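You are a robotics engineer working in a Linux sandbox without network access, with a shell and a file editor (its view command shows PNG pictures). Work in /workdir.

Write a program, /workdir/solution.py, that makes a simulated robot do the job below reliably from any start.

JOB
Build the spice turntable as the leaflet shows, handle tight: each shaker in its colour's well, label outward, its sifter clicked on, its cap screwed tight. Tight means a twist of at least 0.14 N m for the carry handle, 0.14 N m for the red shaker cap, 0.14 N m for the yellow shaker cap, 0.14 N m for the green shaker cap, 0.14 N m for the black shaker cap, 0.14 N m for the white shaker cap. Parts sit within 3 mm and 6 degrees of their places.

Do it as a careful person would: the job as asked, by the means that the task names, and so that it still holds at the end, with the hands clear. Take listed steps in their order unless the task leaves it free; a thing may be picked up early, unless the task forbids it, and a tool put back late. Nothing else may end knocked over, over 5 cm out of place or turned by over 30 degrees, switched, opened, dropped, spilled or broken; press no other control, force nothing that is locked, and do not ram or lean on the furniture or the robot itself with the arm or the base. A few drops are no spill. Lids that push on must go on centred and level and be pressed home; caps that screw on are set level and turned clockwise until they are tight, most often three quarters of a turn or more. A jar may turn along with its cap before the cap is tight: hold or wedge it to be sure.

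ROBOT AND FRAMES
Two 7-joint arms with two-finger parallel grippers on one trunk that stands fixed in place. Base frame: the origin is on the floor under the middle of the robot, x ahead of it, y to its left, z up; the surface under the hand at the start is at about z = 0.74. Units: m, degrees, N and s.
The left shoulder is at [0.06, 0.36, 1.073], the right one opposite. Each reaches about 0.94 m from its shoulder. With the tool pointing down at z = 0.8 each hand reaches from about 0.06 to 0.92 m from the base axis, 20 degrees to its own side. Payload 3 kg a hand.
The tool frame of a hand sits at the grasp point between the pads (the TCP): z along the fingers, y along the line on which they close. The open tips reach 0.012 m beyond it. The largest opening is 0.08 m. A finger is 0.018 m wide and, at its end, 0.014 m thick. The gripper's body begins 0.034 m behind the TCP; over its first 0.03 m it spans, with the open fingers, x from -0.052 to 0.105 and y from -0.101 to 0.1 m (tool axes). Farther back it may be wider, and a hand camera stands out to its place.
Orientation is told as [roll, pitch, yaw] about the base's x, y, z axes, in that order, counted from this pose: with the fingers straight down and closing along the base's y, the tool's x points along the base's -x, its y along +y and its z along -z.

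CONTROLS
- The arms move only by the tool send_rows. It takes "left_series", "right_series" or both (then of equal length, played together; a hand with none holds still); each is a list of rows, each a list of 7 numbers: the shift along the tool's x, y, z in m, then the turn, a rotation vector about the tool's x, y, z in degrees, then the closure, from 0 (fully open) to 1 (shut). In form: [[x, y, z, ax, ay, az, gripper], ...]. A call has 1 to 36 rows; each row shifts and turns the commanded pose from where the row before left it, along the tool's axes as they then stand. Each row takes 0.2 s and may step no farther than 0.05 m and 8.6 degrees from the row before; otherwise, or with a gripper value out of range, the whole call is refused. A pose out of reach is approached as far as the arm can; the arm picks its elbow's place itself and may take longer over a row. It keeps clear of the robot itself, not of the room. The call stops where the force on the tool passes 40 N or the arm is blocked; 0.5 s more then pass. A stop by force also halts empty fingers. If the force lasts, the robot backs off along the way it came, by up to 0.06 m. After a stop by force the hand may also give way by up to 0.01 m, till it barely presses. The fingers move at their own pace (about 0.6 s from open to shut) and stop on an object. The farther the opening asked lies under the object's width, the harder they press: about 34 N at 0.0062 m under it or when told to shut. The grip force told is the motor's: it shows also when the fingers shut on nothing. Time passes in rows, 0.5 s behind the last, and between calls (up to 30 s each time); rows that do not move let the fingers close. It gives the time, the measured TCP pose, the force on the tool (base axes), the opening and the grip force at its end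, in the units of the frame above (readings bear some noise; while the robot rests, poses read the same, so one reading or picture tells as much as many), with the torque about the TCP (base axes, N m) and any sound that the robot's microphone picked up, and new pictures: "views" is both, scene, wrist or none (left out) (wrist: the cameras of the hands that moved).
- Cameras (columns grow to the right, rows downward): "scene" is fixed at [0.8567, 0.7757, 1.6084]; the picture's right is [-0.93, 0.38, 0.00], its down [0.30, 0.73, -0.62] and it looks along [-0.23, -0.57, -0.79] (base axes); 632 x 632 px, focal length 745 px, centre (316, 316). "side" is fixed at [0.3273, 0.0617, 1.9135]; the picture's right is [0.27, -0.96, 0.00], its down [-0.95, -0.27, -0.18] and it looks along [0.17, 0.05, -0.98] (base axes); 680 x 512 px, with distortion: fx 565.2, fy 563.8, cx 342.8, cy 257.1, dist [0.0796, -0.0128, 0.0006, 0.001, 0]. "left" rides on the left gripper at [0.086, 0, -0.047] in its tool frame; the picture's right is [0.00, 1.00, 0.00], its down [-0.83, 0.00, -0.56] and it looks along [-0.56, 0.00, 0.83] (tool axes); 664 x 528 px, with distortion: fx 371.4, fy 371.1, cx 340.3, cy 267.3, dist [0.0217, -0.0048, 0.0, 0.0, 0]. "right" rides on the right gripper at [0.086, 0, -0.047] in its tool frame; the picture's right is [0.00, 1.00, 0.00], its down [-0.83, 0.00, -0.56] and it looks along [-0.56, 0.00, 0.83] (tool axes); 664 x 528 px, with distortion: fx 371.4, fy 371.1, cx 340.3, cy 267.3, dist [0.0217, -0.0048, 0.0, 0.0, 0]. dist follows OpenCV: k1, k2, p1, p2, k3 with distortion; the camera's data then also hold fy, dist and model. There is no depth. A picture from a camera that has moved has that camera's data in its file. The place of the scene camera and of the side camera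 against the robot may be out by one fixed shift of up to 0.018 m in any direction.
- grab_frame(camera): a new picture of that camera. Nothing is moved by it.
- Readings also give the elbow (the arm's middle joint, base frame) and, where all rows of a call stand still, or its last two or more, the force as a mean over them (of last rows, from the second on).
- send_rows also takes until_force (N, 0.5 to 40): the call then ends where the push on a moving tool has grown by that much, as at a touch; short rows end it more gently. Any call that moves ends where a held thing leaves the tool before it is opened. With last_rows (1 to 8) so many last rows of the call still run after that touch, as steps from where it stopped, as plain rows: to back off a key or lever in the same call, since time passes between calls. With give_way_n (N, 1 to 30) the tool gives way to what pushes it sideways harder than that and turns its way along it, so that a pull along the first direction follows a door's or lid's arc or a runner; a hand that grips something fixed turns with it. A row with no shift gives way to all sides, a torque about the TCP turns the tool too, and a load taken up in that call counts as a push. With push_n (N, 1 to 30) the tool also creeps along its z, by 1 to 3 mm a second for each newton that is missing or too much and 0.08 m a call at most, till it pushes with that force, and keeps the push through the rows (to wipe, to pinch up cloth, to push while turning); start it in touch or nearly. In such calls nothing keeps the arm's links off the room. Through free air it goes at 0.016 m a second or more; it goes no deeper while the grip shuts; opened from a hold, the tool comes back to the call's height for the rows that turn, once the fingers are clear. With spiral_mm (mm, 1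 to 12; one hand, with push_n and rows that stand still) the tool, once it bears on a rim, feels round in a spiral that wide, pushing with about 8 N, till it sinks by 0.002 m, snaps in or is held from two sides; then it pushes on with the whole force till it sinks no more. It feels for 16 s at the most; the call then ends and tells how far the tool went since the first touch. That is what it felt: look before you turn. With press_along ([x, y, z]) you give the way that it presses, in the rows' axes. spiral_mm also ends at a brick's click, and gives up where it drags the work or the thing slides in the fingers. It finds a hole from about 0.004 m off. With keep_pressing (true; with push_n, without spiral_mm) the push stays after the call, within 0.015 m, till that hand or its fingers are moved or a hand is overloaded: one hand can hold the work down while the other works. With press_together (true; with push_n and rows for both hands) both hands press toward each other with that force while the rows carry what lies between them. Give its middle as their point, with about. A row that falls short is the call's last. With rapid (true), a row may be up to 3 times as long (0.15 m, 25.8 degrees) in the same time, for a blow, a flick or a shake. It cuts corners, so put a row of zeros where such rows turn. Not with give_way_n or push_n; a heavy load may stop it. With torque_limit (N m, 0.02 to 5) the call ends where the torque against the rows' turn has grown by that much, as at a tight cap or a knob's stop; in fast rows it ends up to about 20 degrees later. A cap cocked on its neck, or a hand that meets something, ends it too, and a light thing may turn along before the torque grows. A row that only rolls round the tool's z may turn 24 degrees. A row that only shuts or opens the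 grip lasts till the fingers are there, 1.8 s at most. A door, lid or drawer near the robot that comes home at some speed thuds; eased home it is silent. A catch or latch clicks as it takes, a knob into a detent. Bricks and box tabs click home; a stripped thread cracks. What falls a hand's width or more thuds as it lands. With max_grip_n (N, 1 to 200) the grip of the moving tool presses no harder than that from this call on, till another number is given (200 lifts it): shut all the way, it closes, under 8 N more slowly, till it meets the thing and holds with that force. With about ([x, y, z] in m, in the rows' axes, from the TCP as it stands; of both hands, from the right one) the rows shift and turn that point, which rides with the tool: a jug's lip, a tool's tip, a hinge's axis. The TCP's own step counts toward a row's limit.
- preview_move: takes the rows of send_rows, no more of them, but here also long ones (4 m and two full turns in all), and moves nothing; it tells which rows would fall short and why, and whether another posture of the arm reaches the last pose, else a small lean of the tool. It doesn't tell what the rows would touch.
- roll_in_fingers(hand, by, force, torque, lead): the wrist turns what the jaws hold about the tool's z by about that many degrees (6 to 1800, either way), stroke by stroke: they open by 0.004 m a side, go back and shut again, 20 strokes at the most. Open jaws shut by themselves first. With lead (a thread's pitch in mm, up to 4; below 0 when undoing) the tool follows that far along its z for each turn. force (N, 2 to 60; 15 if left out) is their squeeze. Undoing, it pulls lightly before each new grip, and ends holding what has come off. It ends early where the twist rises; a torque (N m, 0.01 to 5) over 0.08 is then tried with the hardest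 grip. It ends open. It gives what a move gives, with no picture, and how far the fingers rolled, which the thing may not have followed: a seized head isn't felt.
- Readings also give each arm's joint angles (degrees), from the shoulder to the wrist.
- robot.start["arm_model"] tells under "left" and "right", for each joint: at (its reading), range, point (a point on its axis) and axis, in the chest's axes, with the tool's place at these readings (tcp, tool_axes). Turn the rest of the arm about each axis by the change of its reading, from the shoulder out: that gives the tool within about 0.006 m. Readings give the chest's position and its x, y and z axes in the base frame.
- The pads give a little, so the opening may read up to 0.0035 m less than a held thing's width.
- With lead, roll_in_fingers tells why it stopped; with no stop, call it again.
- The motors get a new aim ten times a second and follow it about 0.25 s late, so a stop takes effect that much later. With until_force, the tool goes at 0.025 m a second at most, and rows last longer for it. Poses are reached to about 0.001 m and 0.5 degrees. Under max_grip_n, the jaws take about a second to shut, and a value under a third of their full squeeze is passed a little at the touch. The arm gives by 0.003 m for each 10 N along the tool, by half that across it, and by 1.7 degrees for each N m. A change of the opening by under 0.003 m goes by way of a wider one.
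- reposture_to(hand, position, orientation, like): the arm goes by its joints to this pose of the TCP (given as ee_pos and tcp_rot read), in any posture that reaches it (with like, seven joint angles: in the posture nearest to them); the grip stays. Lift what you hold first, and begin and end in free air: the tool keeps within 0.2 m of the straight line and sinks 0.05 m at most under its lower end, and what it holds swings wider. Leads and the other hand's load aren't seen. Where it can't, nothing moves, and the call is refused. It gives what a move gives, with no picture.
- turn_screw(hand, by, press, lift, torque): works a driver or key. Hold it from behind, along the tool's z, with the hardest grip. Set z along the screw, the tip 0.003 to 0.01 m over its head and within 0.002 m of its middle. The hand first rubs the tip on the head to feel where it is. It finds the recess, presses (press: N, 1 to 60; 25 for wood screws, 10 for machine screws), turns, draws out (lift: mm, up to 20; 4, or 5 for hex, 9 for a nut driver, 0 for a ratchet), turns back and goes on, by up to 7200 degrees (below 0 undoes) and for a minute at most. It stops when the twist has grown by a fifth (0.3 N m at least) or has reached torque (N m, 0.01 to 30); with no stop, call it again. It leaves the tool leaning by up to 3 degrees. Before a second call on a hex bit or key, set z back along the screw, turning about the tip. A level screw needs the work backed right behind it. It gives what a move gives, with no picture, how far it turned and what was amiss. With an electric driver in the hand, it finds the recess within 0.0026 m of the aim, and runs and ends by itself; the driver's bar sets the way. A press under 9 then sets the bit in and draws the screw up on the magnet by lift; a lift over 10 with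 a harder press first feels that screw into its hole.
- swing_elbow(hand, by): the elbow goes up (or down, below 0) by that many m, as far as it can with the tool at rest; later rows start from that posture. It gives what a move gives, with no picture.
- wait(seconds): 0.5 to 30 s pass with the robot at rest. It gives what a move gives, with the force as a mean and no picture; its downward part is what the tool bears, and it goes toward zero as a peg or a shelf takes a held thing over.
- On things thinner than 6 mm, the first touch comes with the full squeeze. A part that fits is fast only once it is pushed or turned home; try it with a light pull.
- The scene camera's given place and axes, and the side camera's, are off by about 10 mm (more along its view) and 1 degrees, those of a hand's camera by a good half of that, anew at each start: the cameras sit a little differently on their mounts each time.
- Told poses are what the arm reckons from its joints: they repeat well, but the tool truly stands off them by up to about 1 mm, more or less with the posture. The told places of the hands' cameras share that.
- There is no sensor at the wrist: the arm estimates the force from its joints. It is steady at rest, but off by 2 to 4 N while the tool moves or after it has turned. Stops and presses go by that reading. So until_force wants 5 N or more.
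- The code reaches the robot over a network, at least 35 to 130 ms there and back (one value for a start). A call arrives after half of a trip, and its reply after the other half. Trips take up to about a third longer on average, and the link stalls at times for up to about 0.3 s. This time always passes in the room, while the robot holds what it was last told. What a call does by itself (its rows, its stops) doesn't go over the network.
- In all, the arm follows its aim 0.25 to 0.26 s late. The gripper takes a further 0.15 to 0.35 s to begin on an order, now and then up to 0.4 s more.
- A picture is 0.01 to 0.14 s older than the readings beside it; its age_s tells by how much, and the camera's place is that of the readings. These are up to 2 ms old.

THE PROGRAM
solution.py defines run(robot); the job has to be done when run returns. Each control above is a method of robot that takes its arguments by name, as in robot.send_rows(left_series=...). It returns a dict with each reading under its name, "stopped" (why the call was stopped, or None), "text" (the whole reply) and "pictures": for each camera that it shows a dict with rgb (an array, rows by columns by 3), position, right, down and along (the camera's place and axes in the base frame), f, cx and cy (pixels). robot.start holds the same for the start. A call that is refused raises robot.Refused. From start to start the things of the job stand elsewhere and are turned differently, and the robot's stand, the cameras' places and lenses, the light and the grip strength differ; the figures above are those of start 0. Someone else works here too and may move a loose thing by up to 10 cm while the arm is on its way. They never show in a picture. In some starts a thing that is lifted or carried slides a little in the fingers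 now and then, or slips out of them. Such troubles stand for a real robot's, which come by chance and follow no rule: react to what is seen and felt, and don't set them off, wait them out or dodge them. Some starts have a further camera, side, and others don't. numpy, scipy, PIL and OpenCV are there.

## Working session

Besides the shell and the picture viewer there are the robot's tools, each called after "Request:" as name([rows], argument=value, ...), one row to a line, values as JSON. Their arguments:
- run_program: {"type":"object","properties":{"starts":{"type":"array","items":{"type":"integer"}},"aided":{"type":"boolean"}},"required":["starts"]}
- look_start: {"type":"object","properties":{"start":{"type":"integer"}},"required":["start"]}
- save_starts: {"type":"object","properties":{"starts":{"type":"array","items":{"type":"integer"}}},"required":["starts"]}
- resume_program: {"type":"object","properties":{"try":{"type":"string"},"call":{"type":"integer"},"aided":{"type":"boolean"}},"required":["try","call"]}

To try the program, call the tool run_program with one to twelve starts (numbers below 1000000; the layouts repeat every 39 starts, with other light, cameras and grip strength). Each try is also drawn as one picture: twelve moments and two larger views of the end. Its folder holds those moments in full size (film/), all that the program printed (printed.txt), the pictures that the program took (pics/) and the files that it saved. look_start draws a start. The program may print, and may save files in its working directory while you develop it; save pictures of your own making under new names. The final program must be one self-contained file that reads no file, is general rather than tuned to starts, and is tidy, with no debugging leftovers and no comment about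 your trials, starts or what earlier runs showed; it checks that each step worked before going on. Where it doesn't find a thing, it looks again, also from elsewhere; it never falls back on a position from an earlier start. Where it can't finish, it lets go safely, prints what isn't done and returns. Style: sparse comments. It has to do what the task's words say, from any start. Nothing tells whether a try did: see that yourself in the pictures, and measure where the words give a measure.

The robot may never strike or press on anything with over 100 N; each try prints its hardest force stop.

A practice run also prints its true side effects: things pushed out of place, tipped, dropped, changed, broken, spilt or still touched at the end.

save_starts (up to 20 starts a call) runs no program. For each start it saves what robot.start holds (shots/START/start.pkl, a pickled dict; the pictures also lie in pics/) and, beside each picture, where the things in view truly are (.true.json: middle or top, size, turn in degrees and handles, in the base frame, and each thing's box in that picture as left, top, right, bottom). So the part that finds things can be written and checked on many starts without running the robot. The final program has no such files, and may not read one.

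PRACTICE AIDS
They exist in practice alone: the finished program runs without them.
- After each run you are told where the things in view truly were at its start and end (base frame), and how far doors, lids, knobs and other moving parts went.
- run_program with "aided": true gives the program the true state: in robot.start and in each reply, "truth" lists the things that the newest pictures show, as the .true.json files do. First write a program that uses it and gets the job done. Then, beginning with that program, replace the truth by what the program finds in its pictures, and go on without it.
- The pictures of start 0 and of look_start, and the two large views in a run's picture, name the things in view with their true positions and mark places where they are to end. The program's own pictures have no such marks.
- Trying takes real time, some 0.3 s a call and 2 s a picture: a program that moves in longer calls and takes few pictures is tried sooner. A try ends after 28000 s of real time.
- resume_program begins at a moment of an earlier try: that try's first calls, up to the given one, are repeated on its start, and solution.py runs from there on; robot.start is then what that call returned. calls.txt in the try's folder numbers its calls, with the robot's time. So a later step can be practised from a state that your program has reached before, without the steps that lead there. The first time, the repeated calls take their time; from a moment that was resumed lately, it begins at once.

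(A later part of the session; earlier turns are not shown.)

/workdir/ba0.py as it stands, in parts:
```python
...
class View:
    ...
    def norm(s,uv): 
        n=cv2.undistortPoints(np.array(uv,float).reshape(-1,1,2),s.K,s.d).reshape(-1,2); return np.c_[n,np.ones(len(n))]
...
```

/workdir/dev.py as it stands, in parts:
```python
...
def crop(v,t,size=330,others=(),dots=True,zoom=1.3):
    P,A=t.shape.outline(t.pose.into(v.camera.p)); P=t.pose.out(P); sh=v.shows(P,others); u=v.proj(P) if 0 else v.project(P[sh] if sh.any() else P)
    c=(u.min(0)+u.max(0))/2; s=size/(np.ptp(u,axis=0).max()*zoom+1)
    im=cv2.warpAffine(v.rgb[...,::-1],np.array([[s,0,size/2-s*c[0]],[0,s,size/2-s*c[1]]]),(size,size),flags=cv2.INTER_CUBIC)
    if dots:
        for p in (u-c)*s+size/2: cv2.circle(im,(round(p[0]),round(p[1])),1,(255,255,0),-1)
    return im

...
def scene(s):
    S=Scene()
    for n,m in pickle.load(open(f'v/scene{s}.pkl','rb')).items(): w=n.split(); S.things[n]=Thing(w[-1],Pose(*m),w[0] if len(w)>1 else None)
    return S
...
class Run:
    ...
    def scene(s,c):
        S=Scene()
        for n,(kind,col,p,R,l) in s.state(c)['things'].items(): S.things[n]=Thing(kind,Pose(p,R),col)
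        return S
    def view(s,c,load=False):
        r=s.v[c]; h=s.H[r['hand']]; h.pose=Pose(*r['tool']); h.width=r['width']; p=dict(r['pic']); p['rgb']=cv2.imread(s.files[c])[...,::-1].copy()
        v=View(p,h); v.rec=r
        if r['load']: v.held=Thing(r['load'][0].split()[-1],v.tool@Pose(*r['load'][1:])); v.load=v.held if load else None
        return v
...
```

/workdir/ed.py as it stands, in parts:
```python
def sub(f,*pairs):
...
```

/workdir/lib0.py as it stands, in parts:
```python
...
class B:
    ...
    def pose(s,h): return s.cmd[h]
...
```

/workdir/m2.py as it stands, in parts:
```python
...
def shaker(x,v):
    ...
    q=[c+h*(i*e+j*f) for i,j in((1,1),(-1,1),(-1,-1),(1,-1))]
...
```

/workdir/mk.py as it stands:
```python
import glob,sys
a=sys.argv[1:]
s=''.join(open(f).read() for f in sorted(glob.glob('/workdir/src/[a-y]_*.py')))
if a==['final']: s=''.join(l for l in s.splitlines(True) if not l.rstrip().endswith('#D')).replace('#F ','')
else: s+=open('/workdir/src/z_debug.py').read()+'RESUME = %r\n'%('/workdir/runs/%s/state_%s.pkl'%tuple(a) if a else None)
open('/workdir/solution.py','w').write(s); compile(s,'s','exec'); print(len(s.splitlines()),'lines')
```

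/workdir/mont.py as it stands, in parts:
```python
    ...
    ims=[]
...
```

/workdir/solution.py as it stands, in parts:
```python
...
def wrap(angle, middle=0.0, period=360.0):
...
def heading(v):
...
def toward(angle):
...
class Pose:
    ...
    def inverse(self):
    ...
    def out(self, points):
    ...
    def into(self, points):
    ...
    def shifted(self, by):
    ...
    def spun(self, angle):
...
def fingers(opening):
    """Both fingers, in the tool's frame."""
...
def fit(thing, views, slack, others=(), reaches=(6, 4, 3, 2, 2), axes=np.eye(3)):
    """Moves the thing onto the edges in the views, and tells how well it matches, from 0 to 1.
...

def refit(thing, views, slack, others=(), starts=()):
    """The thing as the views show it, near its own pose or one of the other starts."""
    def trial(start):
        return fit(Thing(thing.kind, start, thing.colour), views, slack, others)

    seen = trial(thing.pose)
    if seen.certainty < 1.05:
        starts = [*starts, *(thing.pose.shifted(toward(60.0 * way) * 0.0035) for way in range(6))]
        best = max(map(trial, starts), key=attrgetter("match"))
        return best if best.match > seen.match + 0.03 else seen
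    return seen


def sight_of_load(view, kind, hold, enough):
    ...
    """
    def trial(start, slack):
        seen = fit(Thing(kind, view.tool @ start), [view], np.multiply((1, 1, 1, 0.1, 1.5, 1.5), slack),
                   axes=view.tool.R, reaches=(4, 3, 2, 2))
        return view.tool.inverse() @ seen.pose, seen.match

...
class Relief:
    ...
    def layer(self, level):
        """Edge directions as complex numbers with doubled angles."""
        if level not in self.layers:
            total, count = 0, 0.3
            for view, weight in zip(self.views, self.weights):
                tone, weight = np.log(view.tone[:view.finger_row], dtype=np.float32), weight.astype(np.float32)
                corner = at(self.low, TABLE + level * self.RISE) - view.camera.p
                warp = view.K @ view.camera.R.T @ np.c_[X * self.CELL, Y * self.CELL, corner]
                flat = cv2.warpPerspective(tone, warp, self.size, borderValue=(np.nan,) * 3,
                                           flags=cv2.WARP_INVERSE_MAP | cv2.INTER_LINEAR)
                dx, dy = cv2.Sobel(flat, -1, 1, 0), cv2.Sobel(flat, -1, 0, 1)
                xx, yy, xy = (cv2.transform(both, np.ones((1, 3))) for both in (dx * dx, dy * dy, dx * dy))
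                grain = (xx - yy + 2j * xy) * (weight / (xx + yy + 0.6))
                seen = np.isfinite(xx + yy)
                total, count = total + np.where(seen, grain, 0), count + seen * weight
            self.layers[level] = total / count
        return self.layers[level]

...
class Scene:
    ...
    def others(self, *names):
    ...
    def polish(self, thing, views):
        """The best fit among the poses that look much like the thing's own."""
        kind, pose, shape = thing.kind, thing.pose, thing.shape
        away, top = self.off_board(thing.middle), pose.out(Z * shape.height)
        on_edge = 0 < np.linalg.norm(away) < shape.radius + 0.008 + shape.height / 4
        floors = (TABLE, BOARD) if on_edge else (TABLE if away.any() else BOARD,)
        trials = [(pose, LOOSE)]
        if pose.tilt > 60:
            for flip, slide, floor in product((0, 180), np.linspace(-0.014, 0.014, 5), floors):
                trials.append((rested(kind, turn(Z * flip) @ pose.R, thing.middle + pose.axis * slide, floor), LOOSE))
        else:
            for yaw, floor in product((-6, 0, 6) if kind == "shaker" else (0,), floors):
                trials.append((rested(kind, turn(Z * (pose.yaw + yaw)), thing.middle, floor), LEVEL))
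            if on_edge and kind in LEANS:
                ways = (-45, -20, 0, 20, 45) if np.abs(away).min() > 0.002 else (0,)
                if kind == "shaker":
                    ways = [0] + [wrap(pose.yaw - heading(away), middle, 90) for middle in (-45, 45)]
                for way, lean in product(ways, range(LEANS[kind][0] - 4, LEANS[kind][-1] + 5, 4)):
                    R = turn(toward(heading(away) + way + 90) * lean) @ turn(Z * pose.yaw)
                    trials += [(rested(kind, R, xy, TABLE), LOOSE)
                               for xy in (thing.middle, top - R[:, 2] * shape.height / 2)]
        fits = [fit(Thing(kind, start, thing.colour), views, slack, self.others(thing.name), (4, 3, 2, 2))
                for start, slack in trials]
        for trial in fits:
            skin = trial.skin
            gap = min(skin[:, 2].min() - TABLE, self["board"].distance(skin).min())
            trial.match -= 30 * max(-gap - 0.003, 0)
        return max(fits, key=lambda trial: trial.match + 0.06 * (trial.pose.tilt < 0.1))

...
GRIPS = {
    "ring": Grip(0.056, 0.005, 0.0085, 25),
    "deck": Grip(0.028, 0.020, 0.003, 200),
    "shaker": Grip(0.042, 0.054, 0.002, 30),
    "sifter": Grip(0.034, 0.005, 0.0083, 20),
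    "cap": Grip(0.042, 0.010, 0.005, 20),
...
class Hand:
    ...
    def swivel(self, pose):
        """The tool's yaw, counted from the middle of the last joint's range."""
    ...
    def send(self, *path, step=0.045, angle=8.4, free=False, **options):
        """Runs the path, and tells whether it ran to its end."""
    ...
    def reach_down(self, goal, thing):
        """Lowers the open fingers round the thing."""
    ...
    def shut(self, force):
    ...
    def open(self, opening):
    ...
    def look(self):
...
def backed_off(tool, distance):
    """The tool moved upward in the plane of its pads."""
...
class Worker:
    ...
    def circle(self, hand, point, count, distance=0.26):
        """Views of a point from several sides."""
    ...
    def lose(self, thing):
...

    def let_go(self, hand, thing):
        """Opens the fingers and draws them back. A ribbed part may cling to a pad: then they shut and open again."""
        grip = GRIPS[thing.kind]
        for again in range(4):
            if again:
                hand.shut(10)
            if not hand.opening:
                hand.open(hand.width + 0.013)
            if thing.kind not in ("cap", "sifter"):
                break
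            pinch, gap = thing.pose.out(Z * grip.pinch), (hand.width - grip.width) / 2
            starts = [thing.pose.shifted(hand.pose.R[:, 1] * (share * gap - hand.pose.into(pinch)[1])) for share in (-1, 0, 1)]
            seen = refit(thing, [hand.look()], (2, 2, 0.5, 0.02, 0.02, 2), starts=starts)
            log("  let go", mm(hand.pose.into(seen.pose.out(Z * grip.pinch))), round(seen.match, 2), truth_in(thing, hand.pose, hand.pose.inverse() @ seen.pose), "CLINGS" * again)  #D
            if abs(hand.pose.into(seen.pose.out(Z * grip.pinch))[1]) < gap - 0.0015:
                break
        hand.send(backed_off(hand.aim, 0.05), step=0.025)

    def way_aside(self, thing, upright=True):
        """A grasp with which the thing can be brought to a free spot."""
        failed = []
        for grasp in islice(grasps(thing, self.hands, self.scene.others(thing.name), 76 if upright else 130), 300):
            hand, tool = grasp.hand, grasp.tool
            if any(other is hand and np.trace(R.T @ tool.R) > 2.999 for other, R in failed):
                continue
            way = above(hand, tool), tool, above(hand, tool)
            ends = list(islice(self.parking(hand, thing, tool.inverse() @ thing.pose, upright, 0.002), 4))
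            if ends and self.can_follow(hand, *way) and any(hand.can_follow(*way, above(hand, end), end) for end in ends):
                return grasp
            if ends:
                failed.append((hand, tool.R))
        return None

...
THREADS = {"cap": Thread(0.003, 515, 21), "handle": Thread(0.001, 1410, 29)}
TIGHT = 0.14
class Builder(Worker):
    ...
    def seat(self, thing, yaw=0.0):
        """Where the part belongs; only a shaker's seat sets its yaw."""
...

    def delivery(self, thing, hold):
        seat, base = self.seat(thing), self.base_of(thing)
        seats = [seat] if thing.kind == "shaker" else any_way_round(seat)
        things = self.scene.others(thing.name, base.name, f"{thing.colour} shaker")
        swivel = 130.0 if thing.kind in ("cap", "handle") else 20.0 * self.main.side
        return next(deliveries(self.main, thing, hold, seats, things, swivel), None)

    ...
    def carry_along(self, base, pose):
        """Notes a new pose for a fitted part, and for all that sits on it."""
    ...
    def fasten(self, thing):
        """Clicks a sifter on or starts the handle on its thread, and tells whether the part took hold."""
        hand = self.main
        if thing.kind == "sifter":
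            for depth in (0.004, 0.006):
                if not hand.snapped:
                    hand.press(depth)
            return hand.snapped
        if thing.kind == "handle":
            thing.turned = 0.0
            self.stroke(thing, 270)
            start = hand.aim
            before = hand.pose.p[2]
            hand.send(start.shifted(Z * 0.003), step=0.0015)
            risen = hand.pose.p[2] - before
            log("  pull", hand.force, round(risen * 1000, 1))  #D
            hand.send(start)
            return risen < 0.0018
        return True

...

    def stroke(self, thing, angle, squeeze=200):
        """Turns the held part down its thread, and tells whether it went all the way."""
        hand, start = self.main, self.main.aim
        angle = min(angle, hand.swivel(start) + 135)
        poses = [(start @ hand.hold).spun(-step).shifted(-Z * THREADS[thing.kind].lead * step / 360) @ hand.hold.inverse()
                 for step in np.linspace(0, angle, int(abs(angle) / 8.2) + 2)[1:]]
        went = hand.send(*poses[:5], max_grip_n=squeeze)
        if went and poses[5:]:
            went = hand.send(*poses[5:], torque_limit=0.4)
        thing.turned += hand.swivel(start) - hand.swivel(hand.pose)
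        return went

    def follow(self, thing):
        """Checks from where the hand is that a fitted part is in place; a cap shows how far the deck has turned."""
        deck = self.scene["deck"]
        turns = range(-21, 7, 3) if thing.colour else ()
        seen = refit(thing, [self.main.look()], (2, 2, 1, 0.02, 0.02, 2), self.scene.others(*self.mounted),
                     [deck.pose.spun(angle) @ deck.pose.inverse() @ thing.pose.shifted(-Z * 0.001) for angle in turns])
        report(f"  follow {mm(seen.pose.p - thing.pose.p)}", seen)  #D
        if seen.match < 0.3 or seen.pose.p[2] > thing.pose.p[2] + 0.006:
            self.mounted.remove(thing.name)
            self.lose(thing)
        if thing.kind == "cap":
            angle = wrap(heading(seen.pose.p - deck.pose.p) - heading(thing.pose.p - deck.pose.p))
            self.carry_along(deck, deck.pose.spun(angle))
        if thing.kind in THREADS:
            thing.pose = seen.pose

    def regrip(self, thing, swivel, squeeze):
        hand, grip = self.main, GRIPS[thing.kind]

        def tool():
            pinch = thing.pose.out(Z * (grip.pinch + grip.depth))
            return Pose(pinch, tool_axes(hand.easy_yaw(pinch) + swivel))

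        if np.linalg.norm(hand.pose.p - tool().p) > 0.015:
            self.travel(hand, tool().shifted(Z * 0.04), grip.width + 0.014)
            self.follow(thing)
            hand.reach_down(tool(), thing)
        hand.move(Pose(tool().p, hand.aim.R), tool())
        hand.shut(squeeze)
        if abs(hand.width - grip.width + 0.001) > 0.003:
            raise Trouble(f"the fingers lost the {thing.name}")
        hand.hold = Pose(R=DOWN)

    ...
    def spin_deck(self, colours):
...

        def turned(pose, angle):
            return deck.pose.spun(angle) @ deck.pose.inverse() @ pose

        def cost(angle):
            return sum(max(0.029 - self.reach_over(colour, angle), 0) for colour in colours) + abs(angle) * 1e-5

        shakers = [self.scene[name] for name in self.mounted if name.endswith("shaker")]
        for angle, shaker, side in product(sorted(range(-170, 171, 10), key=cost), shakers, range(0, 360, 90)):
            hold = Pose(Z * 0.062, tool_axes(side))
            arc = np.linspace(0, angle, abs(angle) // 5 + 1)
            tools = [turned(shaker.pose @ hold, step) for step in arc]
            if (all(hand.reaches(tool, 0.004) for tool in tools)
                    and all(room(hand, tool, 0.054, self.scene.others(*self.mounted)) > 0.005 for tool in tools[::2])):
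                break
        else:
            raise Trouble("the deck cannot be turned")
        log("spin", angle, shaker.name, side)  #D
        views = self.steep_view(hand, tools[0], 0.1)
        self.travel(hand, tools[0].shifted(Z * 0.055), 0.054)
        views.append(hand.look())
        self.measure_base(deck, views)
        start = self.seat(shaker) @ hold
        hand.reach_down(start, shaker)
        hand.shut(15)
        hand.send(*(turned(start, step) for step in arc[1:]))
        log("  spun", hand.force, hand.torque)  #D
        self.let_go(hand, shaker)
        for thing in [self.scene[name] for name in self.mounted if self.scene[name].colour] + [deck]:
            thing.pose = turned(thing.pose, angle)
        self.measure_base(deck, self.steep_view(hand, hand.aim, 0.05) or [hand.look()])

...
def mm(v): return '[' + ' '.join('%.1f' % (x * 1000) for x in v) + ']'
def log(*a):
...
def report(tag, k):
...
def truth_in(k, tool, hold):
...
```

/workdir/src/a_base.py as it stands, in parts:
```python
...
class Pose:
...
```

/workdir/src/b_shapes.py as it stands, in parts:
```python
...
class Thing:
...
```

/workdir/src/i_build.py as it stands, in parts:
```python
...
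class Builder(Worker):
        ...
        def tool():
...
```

```bash
cd /workdir && cat > t14.py <<'E'
from dev import *
R=Run('041_start4'); ims=[]
for c,p in ((655,(.739,.284,.872)),(661,(.746,.284,.870)),(668,(.745,.286,.868)),(675,(.749,.283,.865))):
    v=R.view(c); k=Thing('cap',Pose(np.array(p)-Z*.01)); T=v.rec['truth']; print(c,v.tool.p,T['white shaker']['centre'],T['deck']['yaw'])
    ims.append(crop(v,k,zoom=2.2))
cv2.imwrite('v/o.png',np.hstack(ims))
E
python3 t14.py;  awk '$1>=640 && $1<=680' runs/041_start4/log.txt | cut -c1-170
```

```text
655 [0.7292 0.2805 0.8716] [0.729, 0.283, 0.828] -98.0
661 [0.739  0.2837 0.8722] [0.74, 0.283, 0.827] -108.0
668 [0.7457 0.2843 0.8722] [0.743, 0.282, 0.827] -110.0
675 [0.7481 0.2873 0.8724] [0.748, 0.281, 0.827] -116.0
647 719   hold white cap [0.1 0.4 0.1] [-0.5 -0.3 -0.6] [-0. -0. -0.] 0.92 0.74 true-seen None 
647 719   base deck [-0.2 -0.7 0.1] -0.2 0.59 2
647 719   true deck [0.741 0.22  0.793] tilt 0 match 0.78 err [1.2 0.9 0.4] tilt 0 dyaw -1
647 719   base white sifter [-0.5 -0.2 -0.0] 0.0 0.87 2
647 719   true white sifter [0.728 0.281 0.867] tilt 0 match 0.97
648 720   above [0.2 -0.1 15.6]
650 723    press 2.3 [-0.5  0.8  4. ] False
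651 724   down -0.4 [0.4 -0.1 -0.3]
654 734   stroke to -135 turned 262 twist 0.00 True 
655 734   follow [10.8 2.8 1.8] white cap [0.739 0.284 0.872] tilt 0 match 0.55
660 750   stroke to -118 turned 515 twist 0.00 True 
661 750   follow [6.8 0.5 -2.3] white cap [0.746 0.284 0.87 ] tilt 0 match 0.40
667 760   stroke to -62 turned 551 twist 0.06 True 
668 760   follow [-0.7 2.1 -1.7] white cap [0.745 0.286 0.868] tilt 0 match 0.47
674 771   stroke to -62 turned 586 twist 0.48 True 
675 771   follow [4.0 -3.3 -3.0] white cap [0.749 0.283 0.865] tilt 0 match 0.84
676 771   let go [-3.9 2.6 7.7] 0.85 None 
677 772 checkpoint
```

View /workdir/v/o.png

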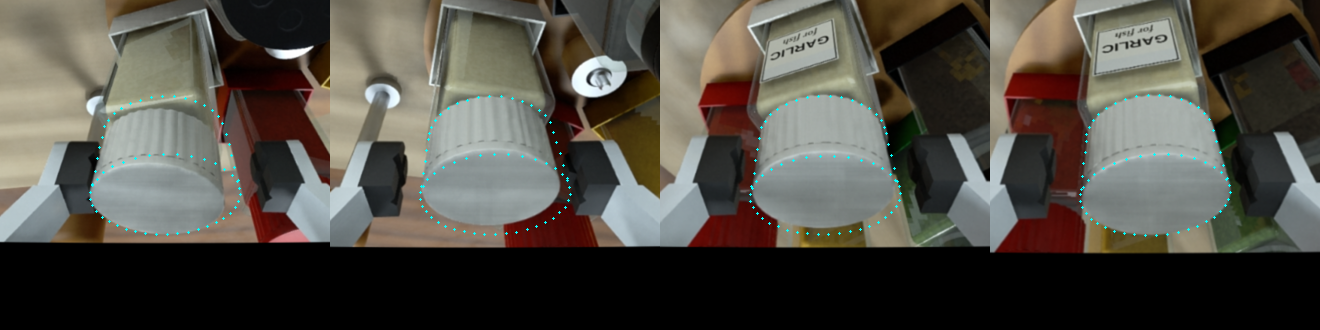

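```bash
cd /workdir && cat ed.py && cp -r src src_044 && python3 - <<'E'
from ed import sub
sub('d_','''def refit(thing, views, slack, others=(), starts=()):
    """The thing as the views show it, near its own pose or one of the other starts."""
    def trial(start):
        return fit(Thing(thing.kind, start, thing.colour), views, slack, others)
''','''def refit(thing, views, slack, others=(), guesses=()):
    """The thing as the views show it, near its own pose or one of the other guesses."""
    def trial(guess):
        return fit(Thing(thing.kind, guess, thing.colour), views, slack, others)
''','''        starts = [*starts, *(thing.pose.shifted(toward(60.0 * way) * 0.0035) for way in range(6))]
        best = max(map(trial, starts), key''','''        guesses = [*guesses, *(thing.pose.shifted(toward(60.0 * way) * 0.0035) for way in range(6))]
        best = max(map(trial, guesses), key''',
'''    def trial(start, slack):
        seen = fit(Thing(kind, view.tool @ start)''','''    def trial(guess, slack):
        seen = fit(Thing(kind, view.tool @ guess)''',
"total, count = 0, 0.3","total, count = np.zeros(self.size[::-1], np.complex64), 0.3")
sub('e_','''fit(Thing(kind, start, thing.colour), views, slack, self.others(thing.name), (4, 3, 2, 2))
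                for start, slack in trials]''','''fit(Thing(kind, guess, thing.colour), views, slack, self.others(thing.name), (4, 3, 2, 2))
                for guess, slack in trials]''')
sub('h_',('    def let_go(self','    def way_aside'),'''    def release(self, hand, thing):
        """Opens the fingers. A ribbed part may cling to a pad: then they shut and open again."""
        grip = GRIPS[thing.kind]

        def off_centre(pose):
            return hand.pose.into(pose.out(Z * grip.pinch))[1]

        for again in range(4):
            if again:
                hand.shut(10)
            if not hand.opening:
                hand.open(hand.width + 0.013)
            if thing.kind not in ("cap", "sifter"):
                return
            gap = (hand.width - grip.width) / 2
            guesses = [thing.pose.shifted(hand.pose.R[:, 1] * (y - off_centre(thing.pose))) for y in (-gap, 0, gap)]
            seen = refit(thing, [hand.look()], (2, 2, 0.5, 0.02, 0.02, 2), guesses=guesses)
            log("  let go", mm(hand.pose.into(seen.pose.out(Z * grip.pinch))), round(seen.match, 2), truth_in(thing, hand.pose, hand.pose.inverse() @ seen.pose), "CLINGS" * again)  #D
            if abs(off_centre(seen.pose)) < gap - 0.0015:
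                return

    def let_go(self, hand, thing):
        self.release(hand, thing)
        hand.send(backed_off(hand.aim, 0.05), step=0.025)

''')
sub('i_',('    def stroke(self','    def regrip'),'''    def stroke(self, thing, angle, squeeze=200):
        """Turns the held part down its thread, and tells whether it went all the way."""
        hand, before, thread = self.main, self.main.aim, THREADS[thing.kind]
        angle = min(angle, hand.swivel(before) + 135)
        poses = [(before @ hand.hold).spun(-step).shifted(-Z * thread.lead * step / 360) @ hand.hold.inverse()
                 for step in np.linspace(0, angle, int(abs(angle) / 8.2) + 2)[1:]]
        went = hand.send(*poses[:5], max_grip_n=squeeze)
        if went and poses[5:]:
            went = hand.send(*poses[5:], torque_limit=0.4)
        thing.turned += hand.swivel(before) - hand.swivel(hand.pose)
        thing.pose = self.seat(thing).shifted(-Z * thread.lead * min(thing.turned, thread.free) / 360)
        return went

    def follow(self, thing):
        """Checks that a fitted part is in place; a cap also shows how far the deck has turned."""
        hand, deck = self.main, self.scene["deck"]
        guesses = [self.swung(thing.pose, angle) for angle in range(-21, 7, 3) if thing.colour]

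        def sight(views):
            seen = refit(thing, views, (2, 2, 1, 0.02, 0.02, 2), self.scene.others(*self.mounted), guesses)
            report(f"  follow {mm(seen.pose.p - thing.pose.p)}", seen)  #D
            return seen.match > 0.3 and seen.pose.p[2] < thing.pose.p[2] + 0.006 and seen

        seen = sight([hand.look()]) or sight(self.circle(hand, thing.middle, 3, 0.22))
        if not seen:
            self.mounted.remove(thing.name)
            self.lose(thing)
        if thing.kind == "cap":
            angle = wrap(heading(seen.pose.p - deck.pose.p) - heading(thing.pose.p - deck.pose.p))
            self.carry_along(deck, deck.pose.spun(angle))
        if thing.kind in THREADS:
            thing.pose = seen.pose

''',
'''    def delivery(self, thing, hold):''','''    def swung(self, pose, angle):
        """Where a pose on the deck gets to as the deck turns by the angle."""
        deck = self.scene["deck"].pose
        return deck.spun(angle) @ deck.inverse() @ pose

    def delivery(self, thing, hold):''',
'''        def turned(pose, angle):
            return deck.pose.spun(angle) @ deck.pose.inverse() @ pose

''','',
"turned(shaker.pose @ hold, step)","self.swung(shaker.pose @ hold, step)",
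'''        start = self.seat(shaker) @ hold
        hand.reach_down(start, shaker)''','''        tool = self.seat(shaker) @ hold
        hand.reach_down(tool, shaker)''',
"turned(start, step)","self.swung(tool, step)",
'''        for thing in [self.scene[name] for name in self.mounted if self.scene[name].colour] + [deck]:
            thing.pose = turned(thing.pose, angle)
''','''        self.carry_along(deck, deck.pose.spun(angle))
''',
'''            start = hand.aim
            before = hand.pose.p[2]
            hand.send(start.shifted(Z * 0.003), step=0.0015)
            risen = hand.pose.p[2] - before
''','''            seated, before = hand.aim, hand.pose.p[2]
            hand.send(seated.shifted(Z * 0.003), step=0.0015)
            risen = hand.pose.p[2] - before
''',"hand.send(start)","hand.send(seated)",
'''            self.follow(thing)
            if twists[-1] > 2 * TIGHT or min(twists[-2:]) > 1.4 * TIGHT or np.mean(twists[-4:]) > 1.15 * TIGHT:
                return self.let_go(hand, thing)
''','''            self.follow(thing)
            if np.linalg.norm(hand.pose.p - thing.middle) < 0.03:
                self.release(hand, thing)
            if twists[-1] > 2 * TIGHT or min(twists[-2:]) > 1.4 * TIGHT or np.mean(twists[-4:]) > 1.15 * TIGHT:
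                hand.send(backed_off(hand.aim, 0.05), step=0.025)
                return
''')
E
python3 mk.py; grep -n "start" solution.py | grep -v "robot.start" | cut -c1-140 | head -40
```

```text
def sub(f,*pairs):
    import glob
    f=glob.glob(f'/workdir/src/{f}*')[0]; s=open(f).read()
    for a,b in zip(pairs[::2],pairs[1::2]):
        if isinstance(a,tuple):
            i=s.index(a[0]); j=s.index(a[1],i+1) if a[1] else len(s); s=s[:i]+b+s[j:]
        else:
            assert s.count(a)==1,(s.count(a),a); s=s.replace(a,b)
    open(f,'w').write(s)
1842 lines
127:        start = self.place.into(points)
128:        ray = self.place.into(eye) - start + 1e-9
130:        ends = np.sort([(-half - start) / ray, (half - start) / ray], axis=0)
133:            start, ray = start[:, :2], ray[:, :2]
135:            nearest = -(start * ray).sum(1) / length
136:            chord = np.sqrt(np.maximum(nearest ** 2 - ((start ** 2).sum(1) - half[0] ** 2) / length, 0))
1031:def route(hand, start, goal, things, load=None):
1034:        poses = [pose for a, b in zip([start] + path, path) for pose in hand.between(a, b, 0.025, 14)]
1037:    needed = min(0.015, *(room(hand, end, hand.width, things, load) - 0.002 for end in (start, goal)))
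1038:    height = max(start.p[2], goal.p[2])
1040:    hang = max(-(lowest @ pose.R[2]).min() for pose in [start] + hand.between(start, goal, 1.0, 20))
1041:    safe = TABLE + 0.145 + hang if apart(start.p, goal.p) > 0.1 else 0.0
1042:    if min(start.p[2], goal.p[2]) >= safe and clear([goal]):
1045:        path = [within_reach(hand, end.at_height(z)) for end in (start, goal) if z > end.p[2] + 0.001] + [goal]
1474:        starts = [base.pose.spun(angle) for angle in range(-30, 31, 3)] if base.kind == "deck" else ()
1475:        seen = refit(base, views, (3, 3, 0.1, 0.01, 0.01, 3), others, starts)
1526:        """Clicks a sifter on or starts the handle on its thread, and tells whether the part took hold."""
1804:    def __init__(s, r): s.r = r; s.start = r.start; s.Refused = r.Refused
```

```bash
cd /workdir && grep -h -B1 "let go" runs/044*/log.txt | grep -A1 "follow.*cap" | grep -v "^--" | paste - - | sed -E 's/.*follow (\[[^]]*\]).*let go (\[[^]]*\]) ([0-9.]+).*/\1 \2 \3/' | paste - - - | cut -c1-150
```

```text
[1.4 4.5 -0.5] [0.5 1.6 4.5] 0.87	[-4.2 3.5 -0.5] [-0.7 -2.1 4.6] 0.91	[2.2 -0.5 -0.6] [-0.5 0.1 4.2] 0.88
[-4.1 -0.9 -0.5] [1.0 -2.2 4.7] 0.74	[-1.2 -6.8 -0.5] [0.2 -2.1 4.4] 0.91	[1.9 3.6 -0.4] [0.9 1.4 3.9] 0.91
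[-1.7 2.9 -0.1] [-0.8 -0.8 3.6] 0.93	[4.2 -3.0 -0.2] [0.5 2.5 5.1] 0.92	[-2.4 -0.2 -0.6] [-1.0 -0.4 4.0] 0.82
[-1.1 -3.7 -0.7] [-0.6 -1.5 4.5] 0.9	[1.0 7.0 0.1] [1.5 3.3 5.1] 0.93	[6.1 -0.4 -0.0] [-0.9 3.6 6.1] 0.83
[-3.5 2.7 -0.1] [-1.0 -2.0 4.4] 0.89	[-4.8 -1.8 -0.3] [1.8 -2.6 5.1] 0.9	[-1.4 -4.3 -0.9] [0.7 -1.7 4.2] 0.92
[2.0 5.1 -0.1] [1.0 2.5 4.0] 0.92	[-1.8 1.6 -0.4] [0.0 -1.3 3.3] 0.9	[2.6 -1.5 -0.2] [0.5 1.5 5.1] 0.88
[-3.9 -1.0 0.0] [-1.0 -1.6 3.8] 0.8	[-1.4 -4.0 0.0] [0.2 -1.5 4.6] 0.9	[3.8 4.8 -0.2] [0.4 2.6 4.1] 0.89
[-2.4 5.0 -0.2] [-2.5 -1.7 4.8] 0.89	[2.6 -1.7 -0.3] [1.0 0.8 3.6] 0.91	[-4.4 0.4 -0.1] [-0.9 -1.6 4.0] 0.95
[-1.5 -4.1 -0.5] [-1.2 -1.7 3.5] 0.77	[2.5 3.7 -0.7] [1.6 1.4 4.4] 0.85	[-1.7 4.2 -0.6] [-1.1 -0.9 3.9] 0.79
[-3.4 0.6 -0.3] [-1.0 -2.0 4.5] 0.9	[2.7 -4.0 0.1] [1.2 1.3 4.8] 0.86	[-3.2 -3.3 -0.4] [0.4 -2.2 4.7] 0.71
[1.6 5.8 -1.3] [0.6 1.9 5.5] 0.94	[-2.3 0.8 -0.9] [-1.6 0.0 5.2] 0.91	[3.9 -1.5 -0.0] [1.4 2.0 5.4] 0.91
[-1.8 -0.2 -0.8] [1.4 -0.4 5.1] 0.93	[-1.3 -4.5 -1.1] [-0.5 -1.7 4.5] 0.78	
```

```bash
cd /workdir && python3 - <<'E'
from ed import sub
sub('i_','''            if np.linalg.norm(hand.pose.p - thing.middle) < 0.03:
                self.release(hand, thing)
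''','',
"            hand.open(GRIPS[thing.kind].width + 0.014)\n","            self.release(hand, thing)\n",
'''        starts = [base.pose.spun''','''        guesses = [base.pose.spun''',"others, starts)","others, guesses)")
E
python3 mk.py; sed -n '/def screw/,/def install(/p' src/i_build.py
```

```text
1840 lines
    def screw(self, thing):
        """Runs the part down its thread, then tightens it in short strokes until it resists."""
        hand, thread = self.main, THREADS[thing.kind]
        went, twists = True, [0.0] * 4
        for _ in range(thread.free // 250 + 14):
            swivel, angle, squeeze = 135, thread.free - thing.turned, 200
            tightening = hand.opening and (angle < 15 or not went)
            if tightening:
                # With the pads across the deck's way, a tight cap cannot roll out of them.
                outward = heading(thing.pose.p - self.scene["deck"].pose.p)
                swivel, angle = wrap(outward - hand.easy_yaw(thing.pose.p), -15, 180) + 16, 36
                squeeze = thread.squeeze + 3 * sum(int(twist > TIGHT / 2) for twist in twists[-3:])
            if hand.opening:
                self.regrip(thing, swivel, squeeze)
            went = self.stroke(thing, angle, squeeze)
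            wound = self.twist(thing) if tightening else 0.0
            self.release(hand, thing)
            twists.append(wound - self.twist(thing) if tightening else 0.0)
            log("  stroke to %.0f turned %.0f twist %.2f" % (hand.swivel(hand.pose), thing.turned, twists[-1]), went, truth_of(thing))  #D
            self.follow(thing)
            if twists[-1] > 2 * TIGHT or min(twists[-2:]) > 1.4 * TIGHT or np.mean(twists[-4:]) > 1.15 * TIGHT:
                hand.send(backed_off(hand.aim, 0.05), step=0.025)
                return
        raise Trouble(f"the {thing.name} did not get tight")

    def install(self, name):
```

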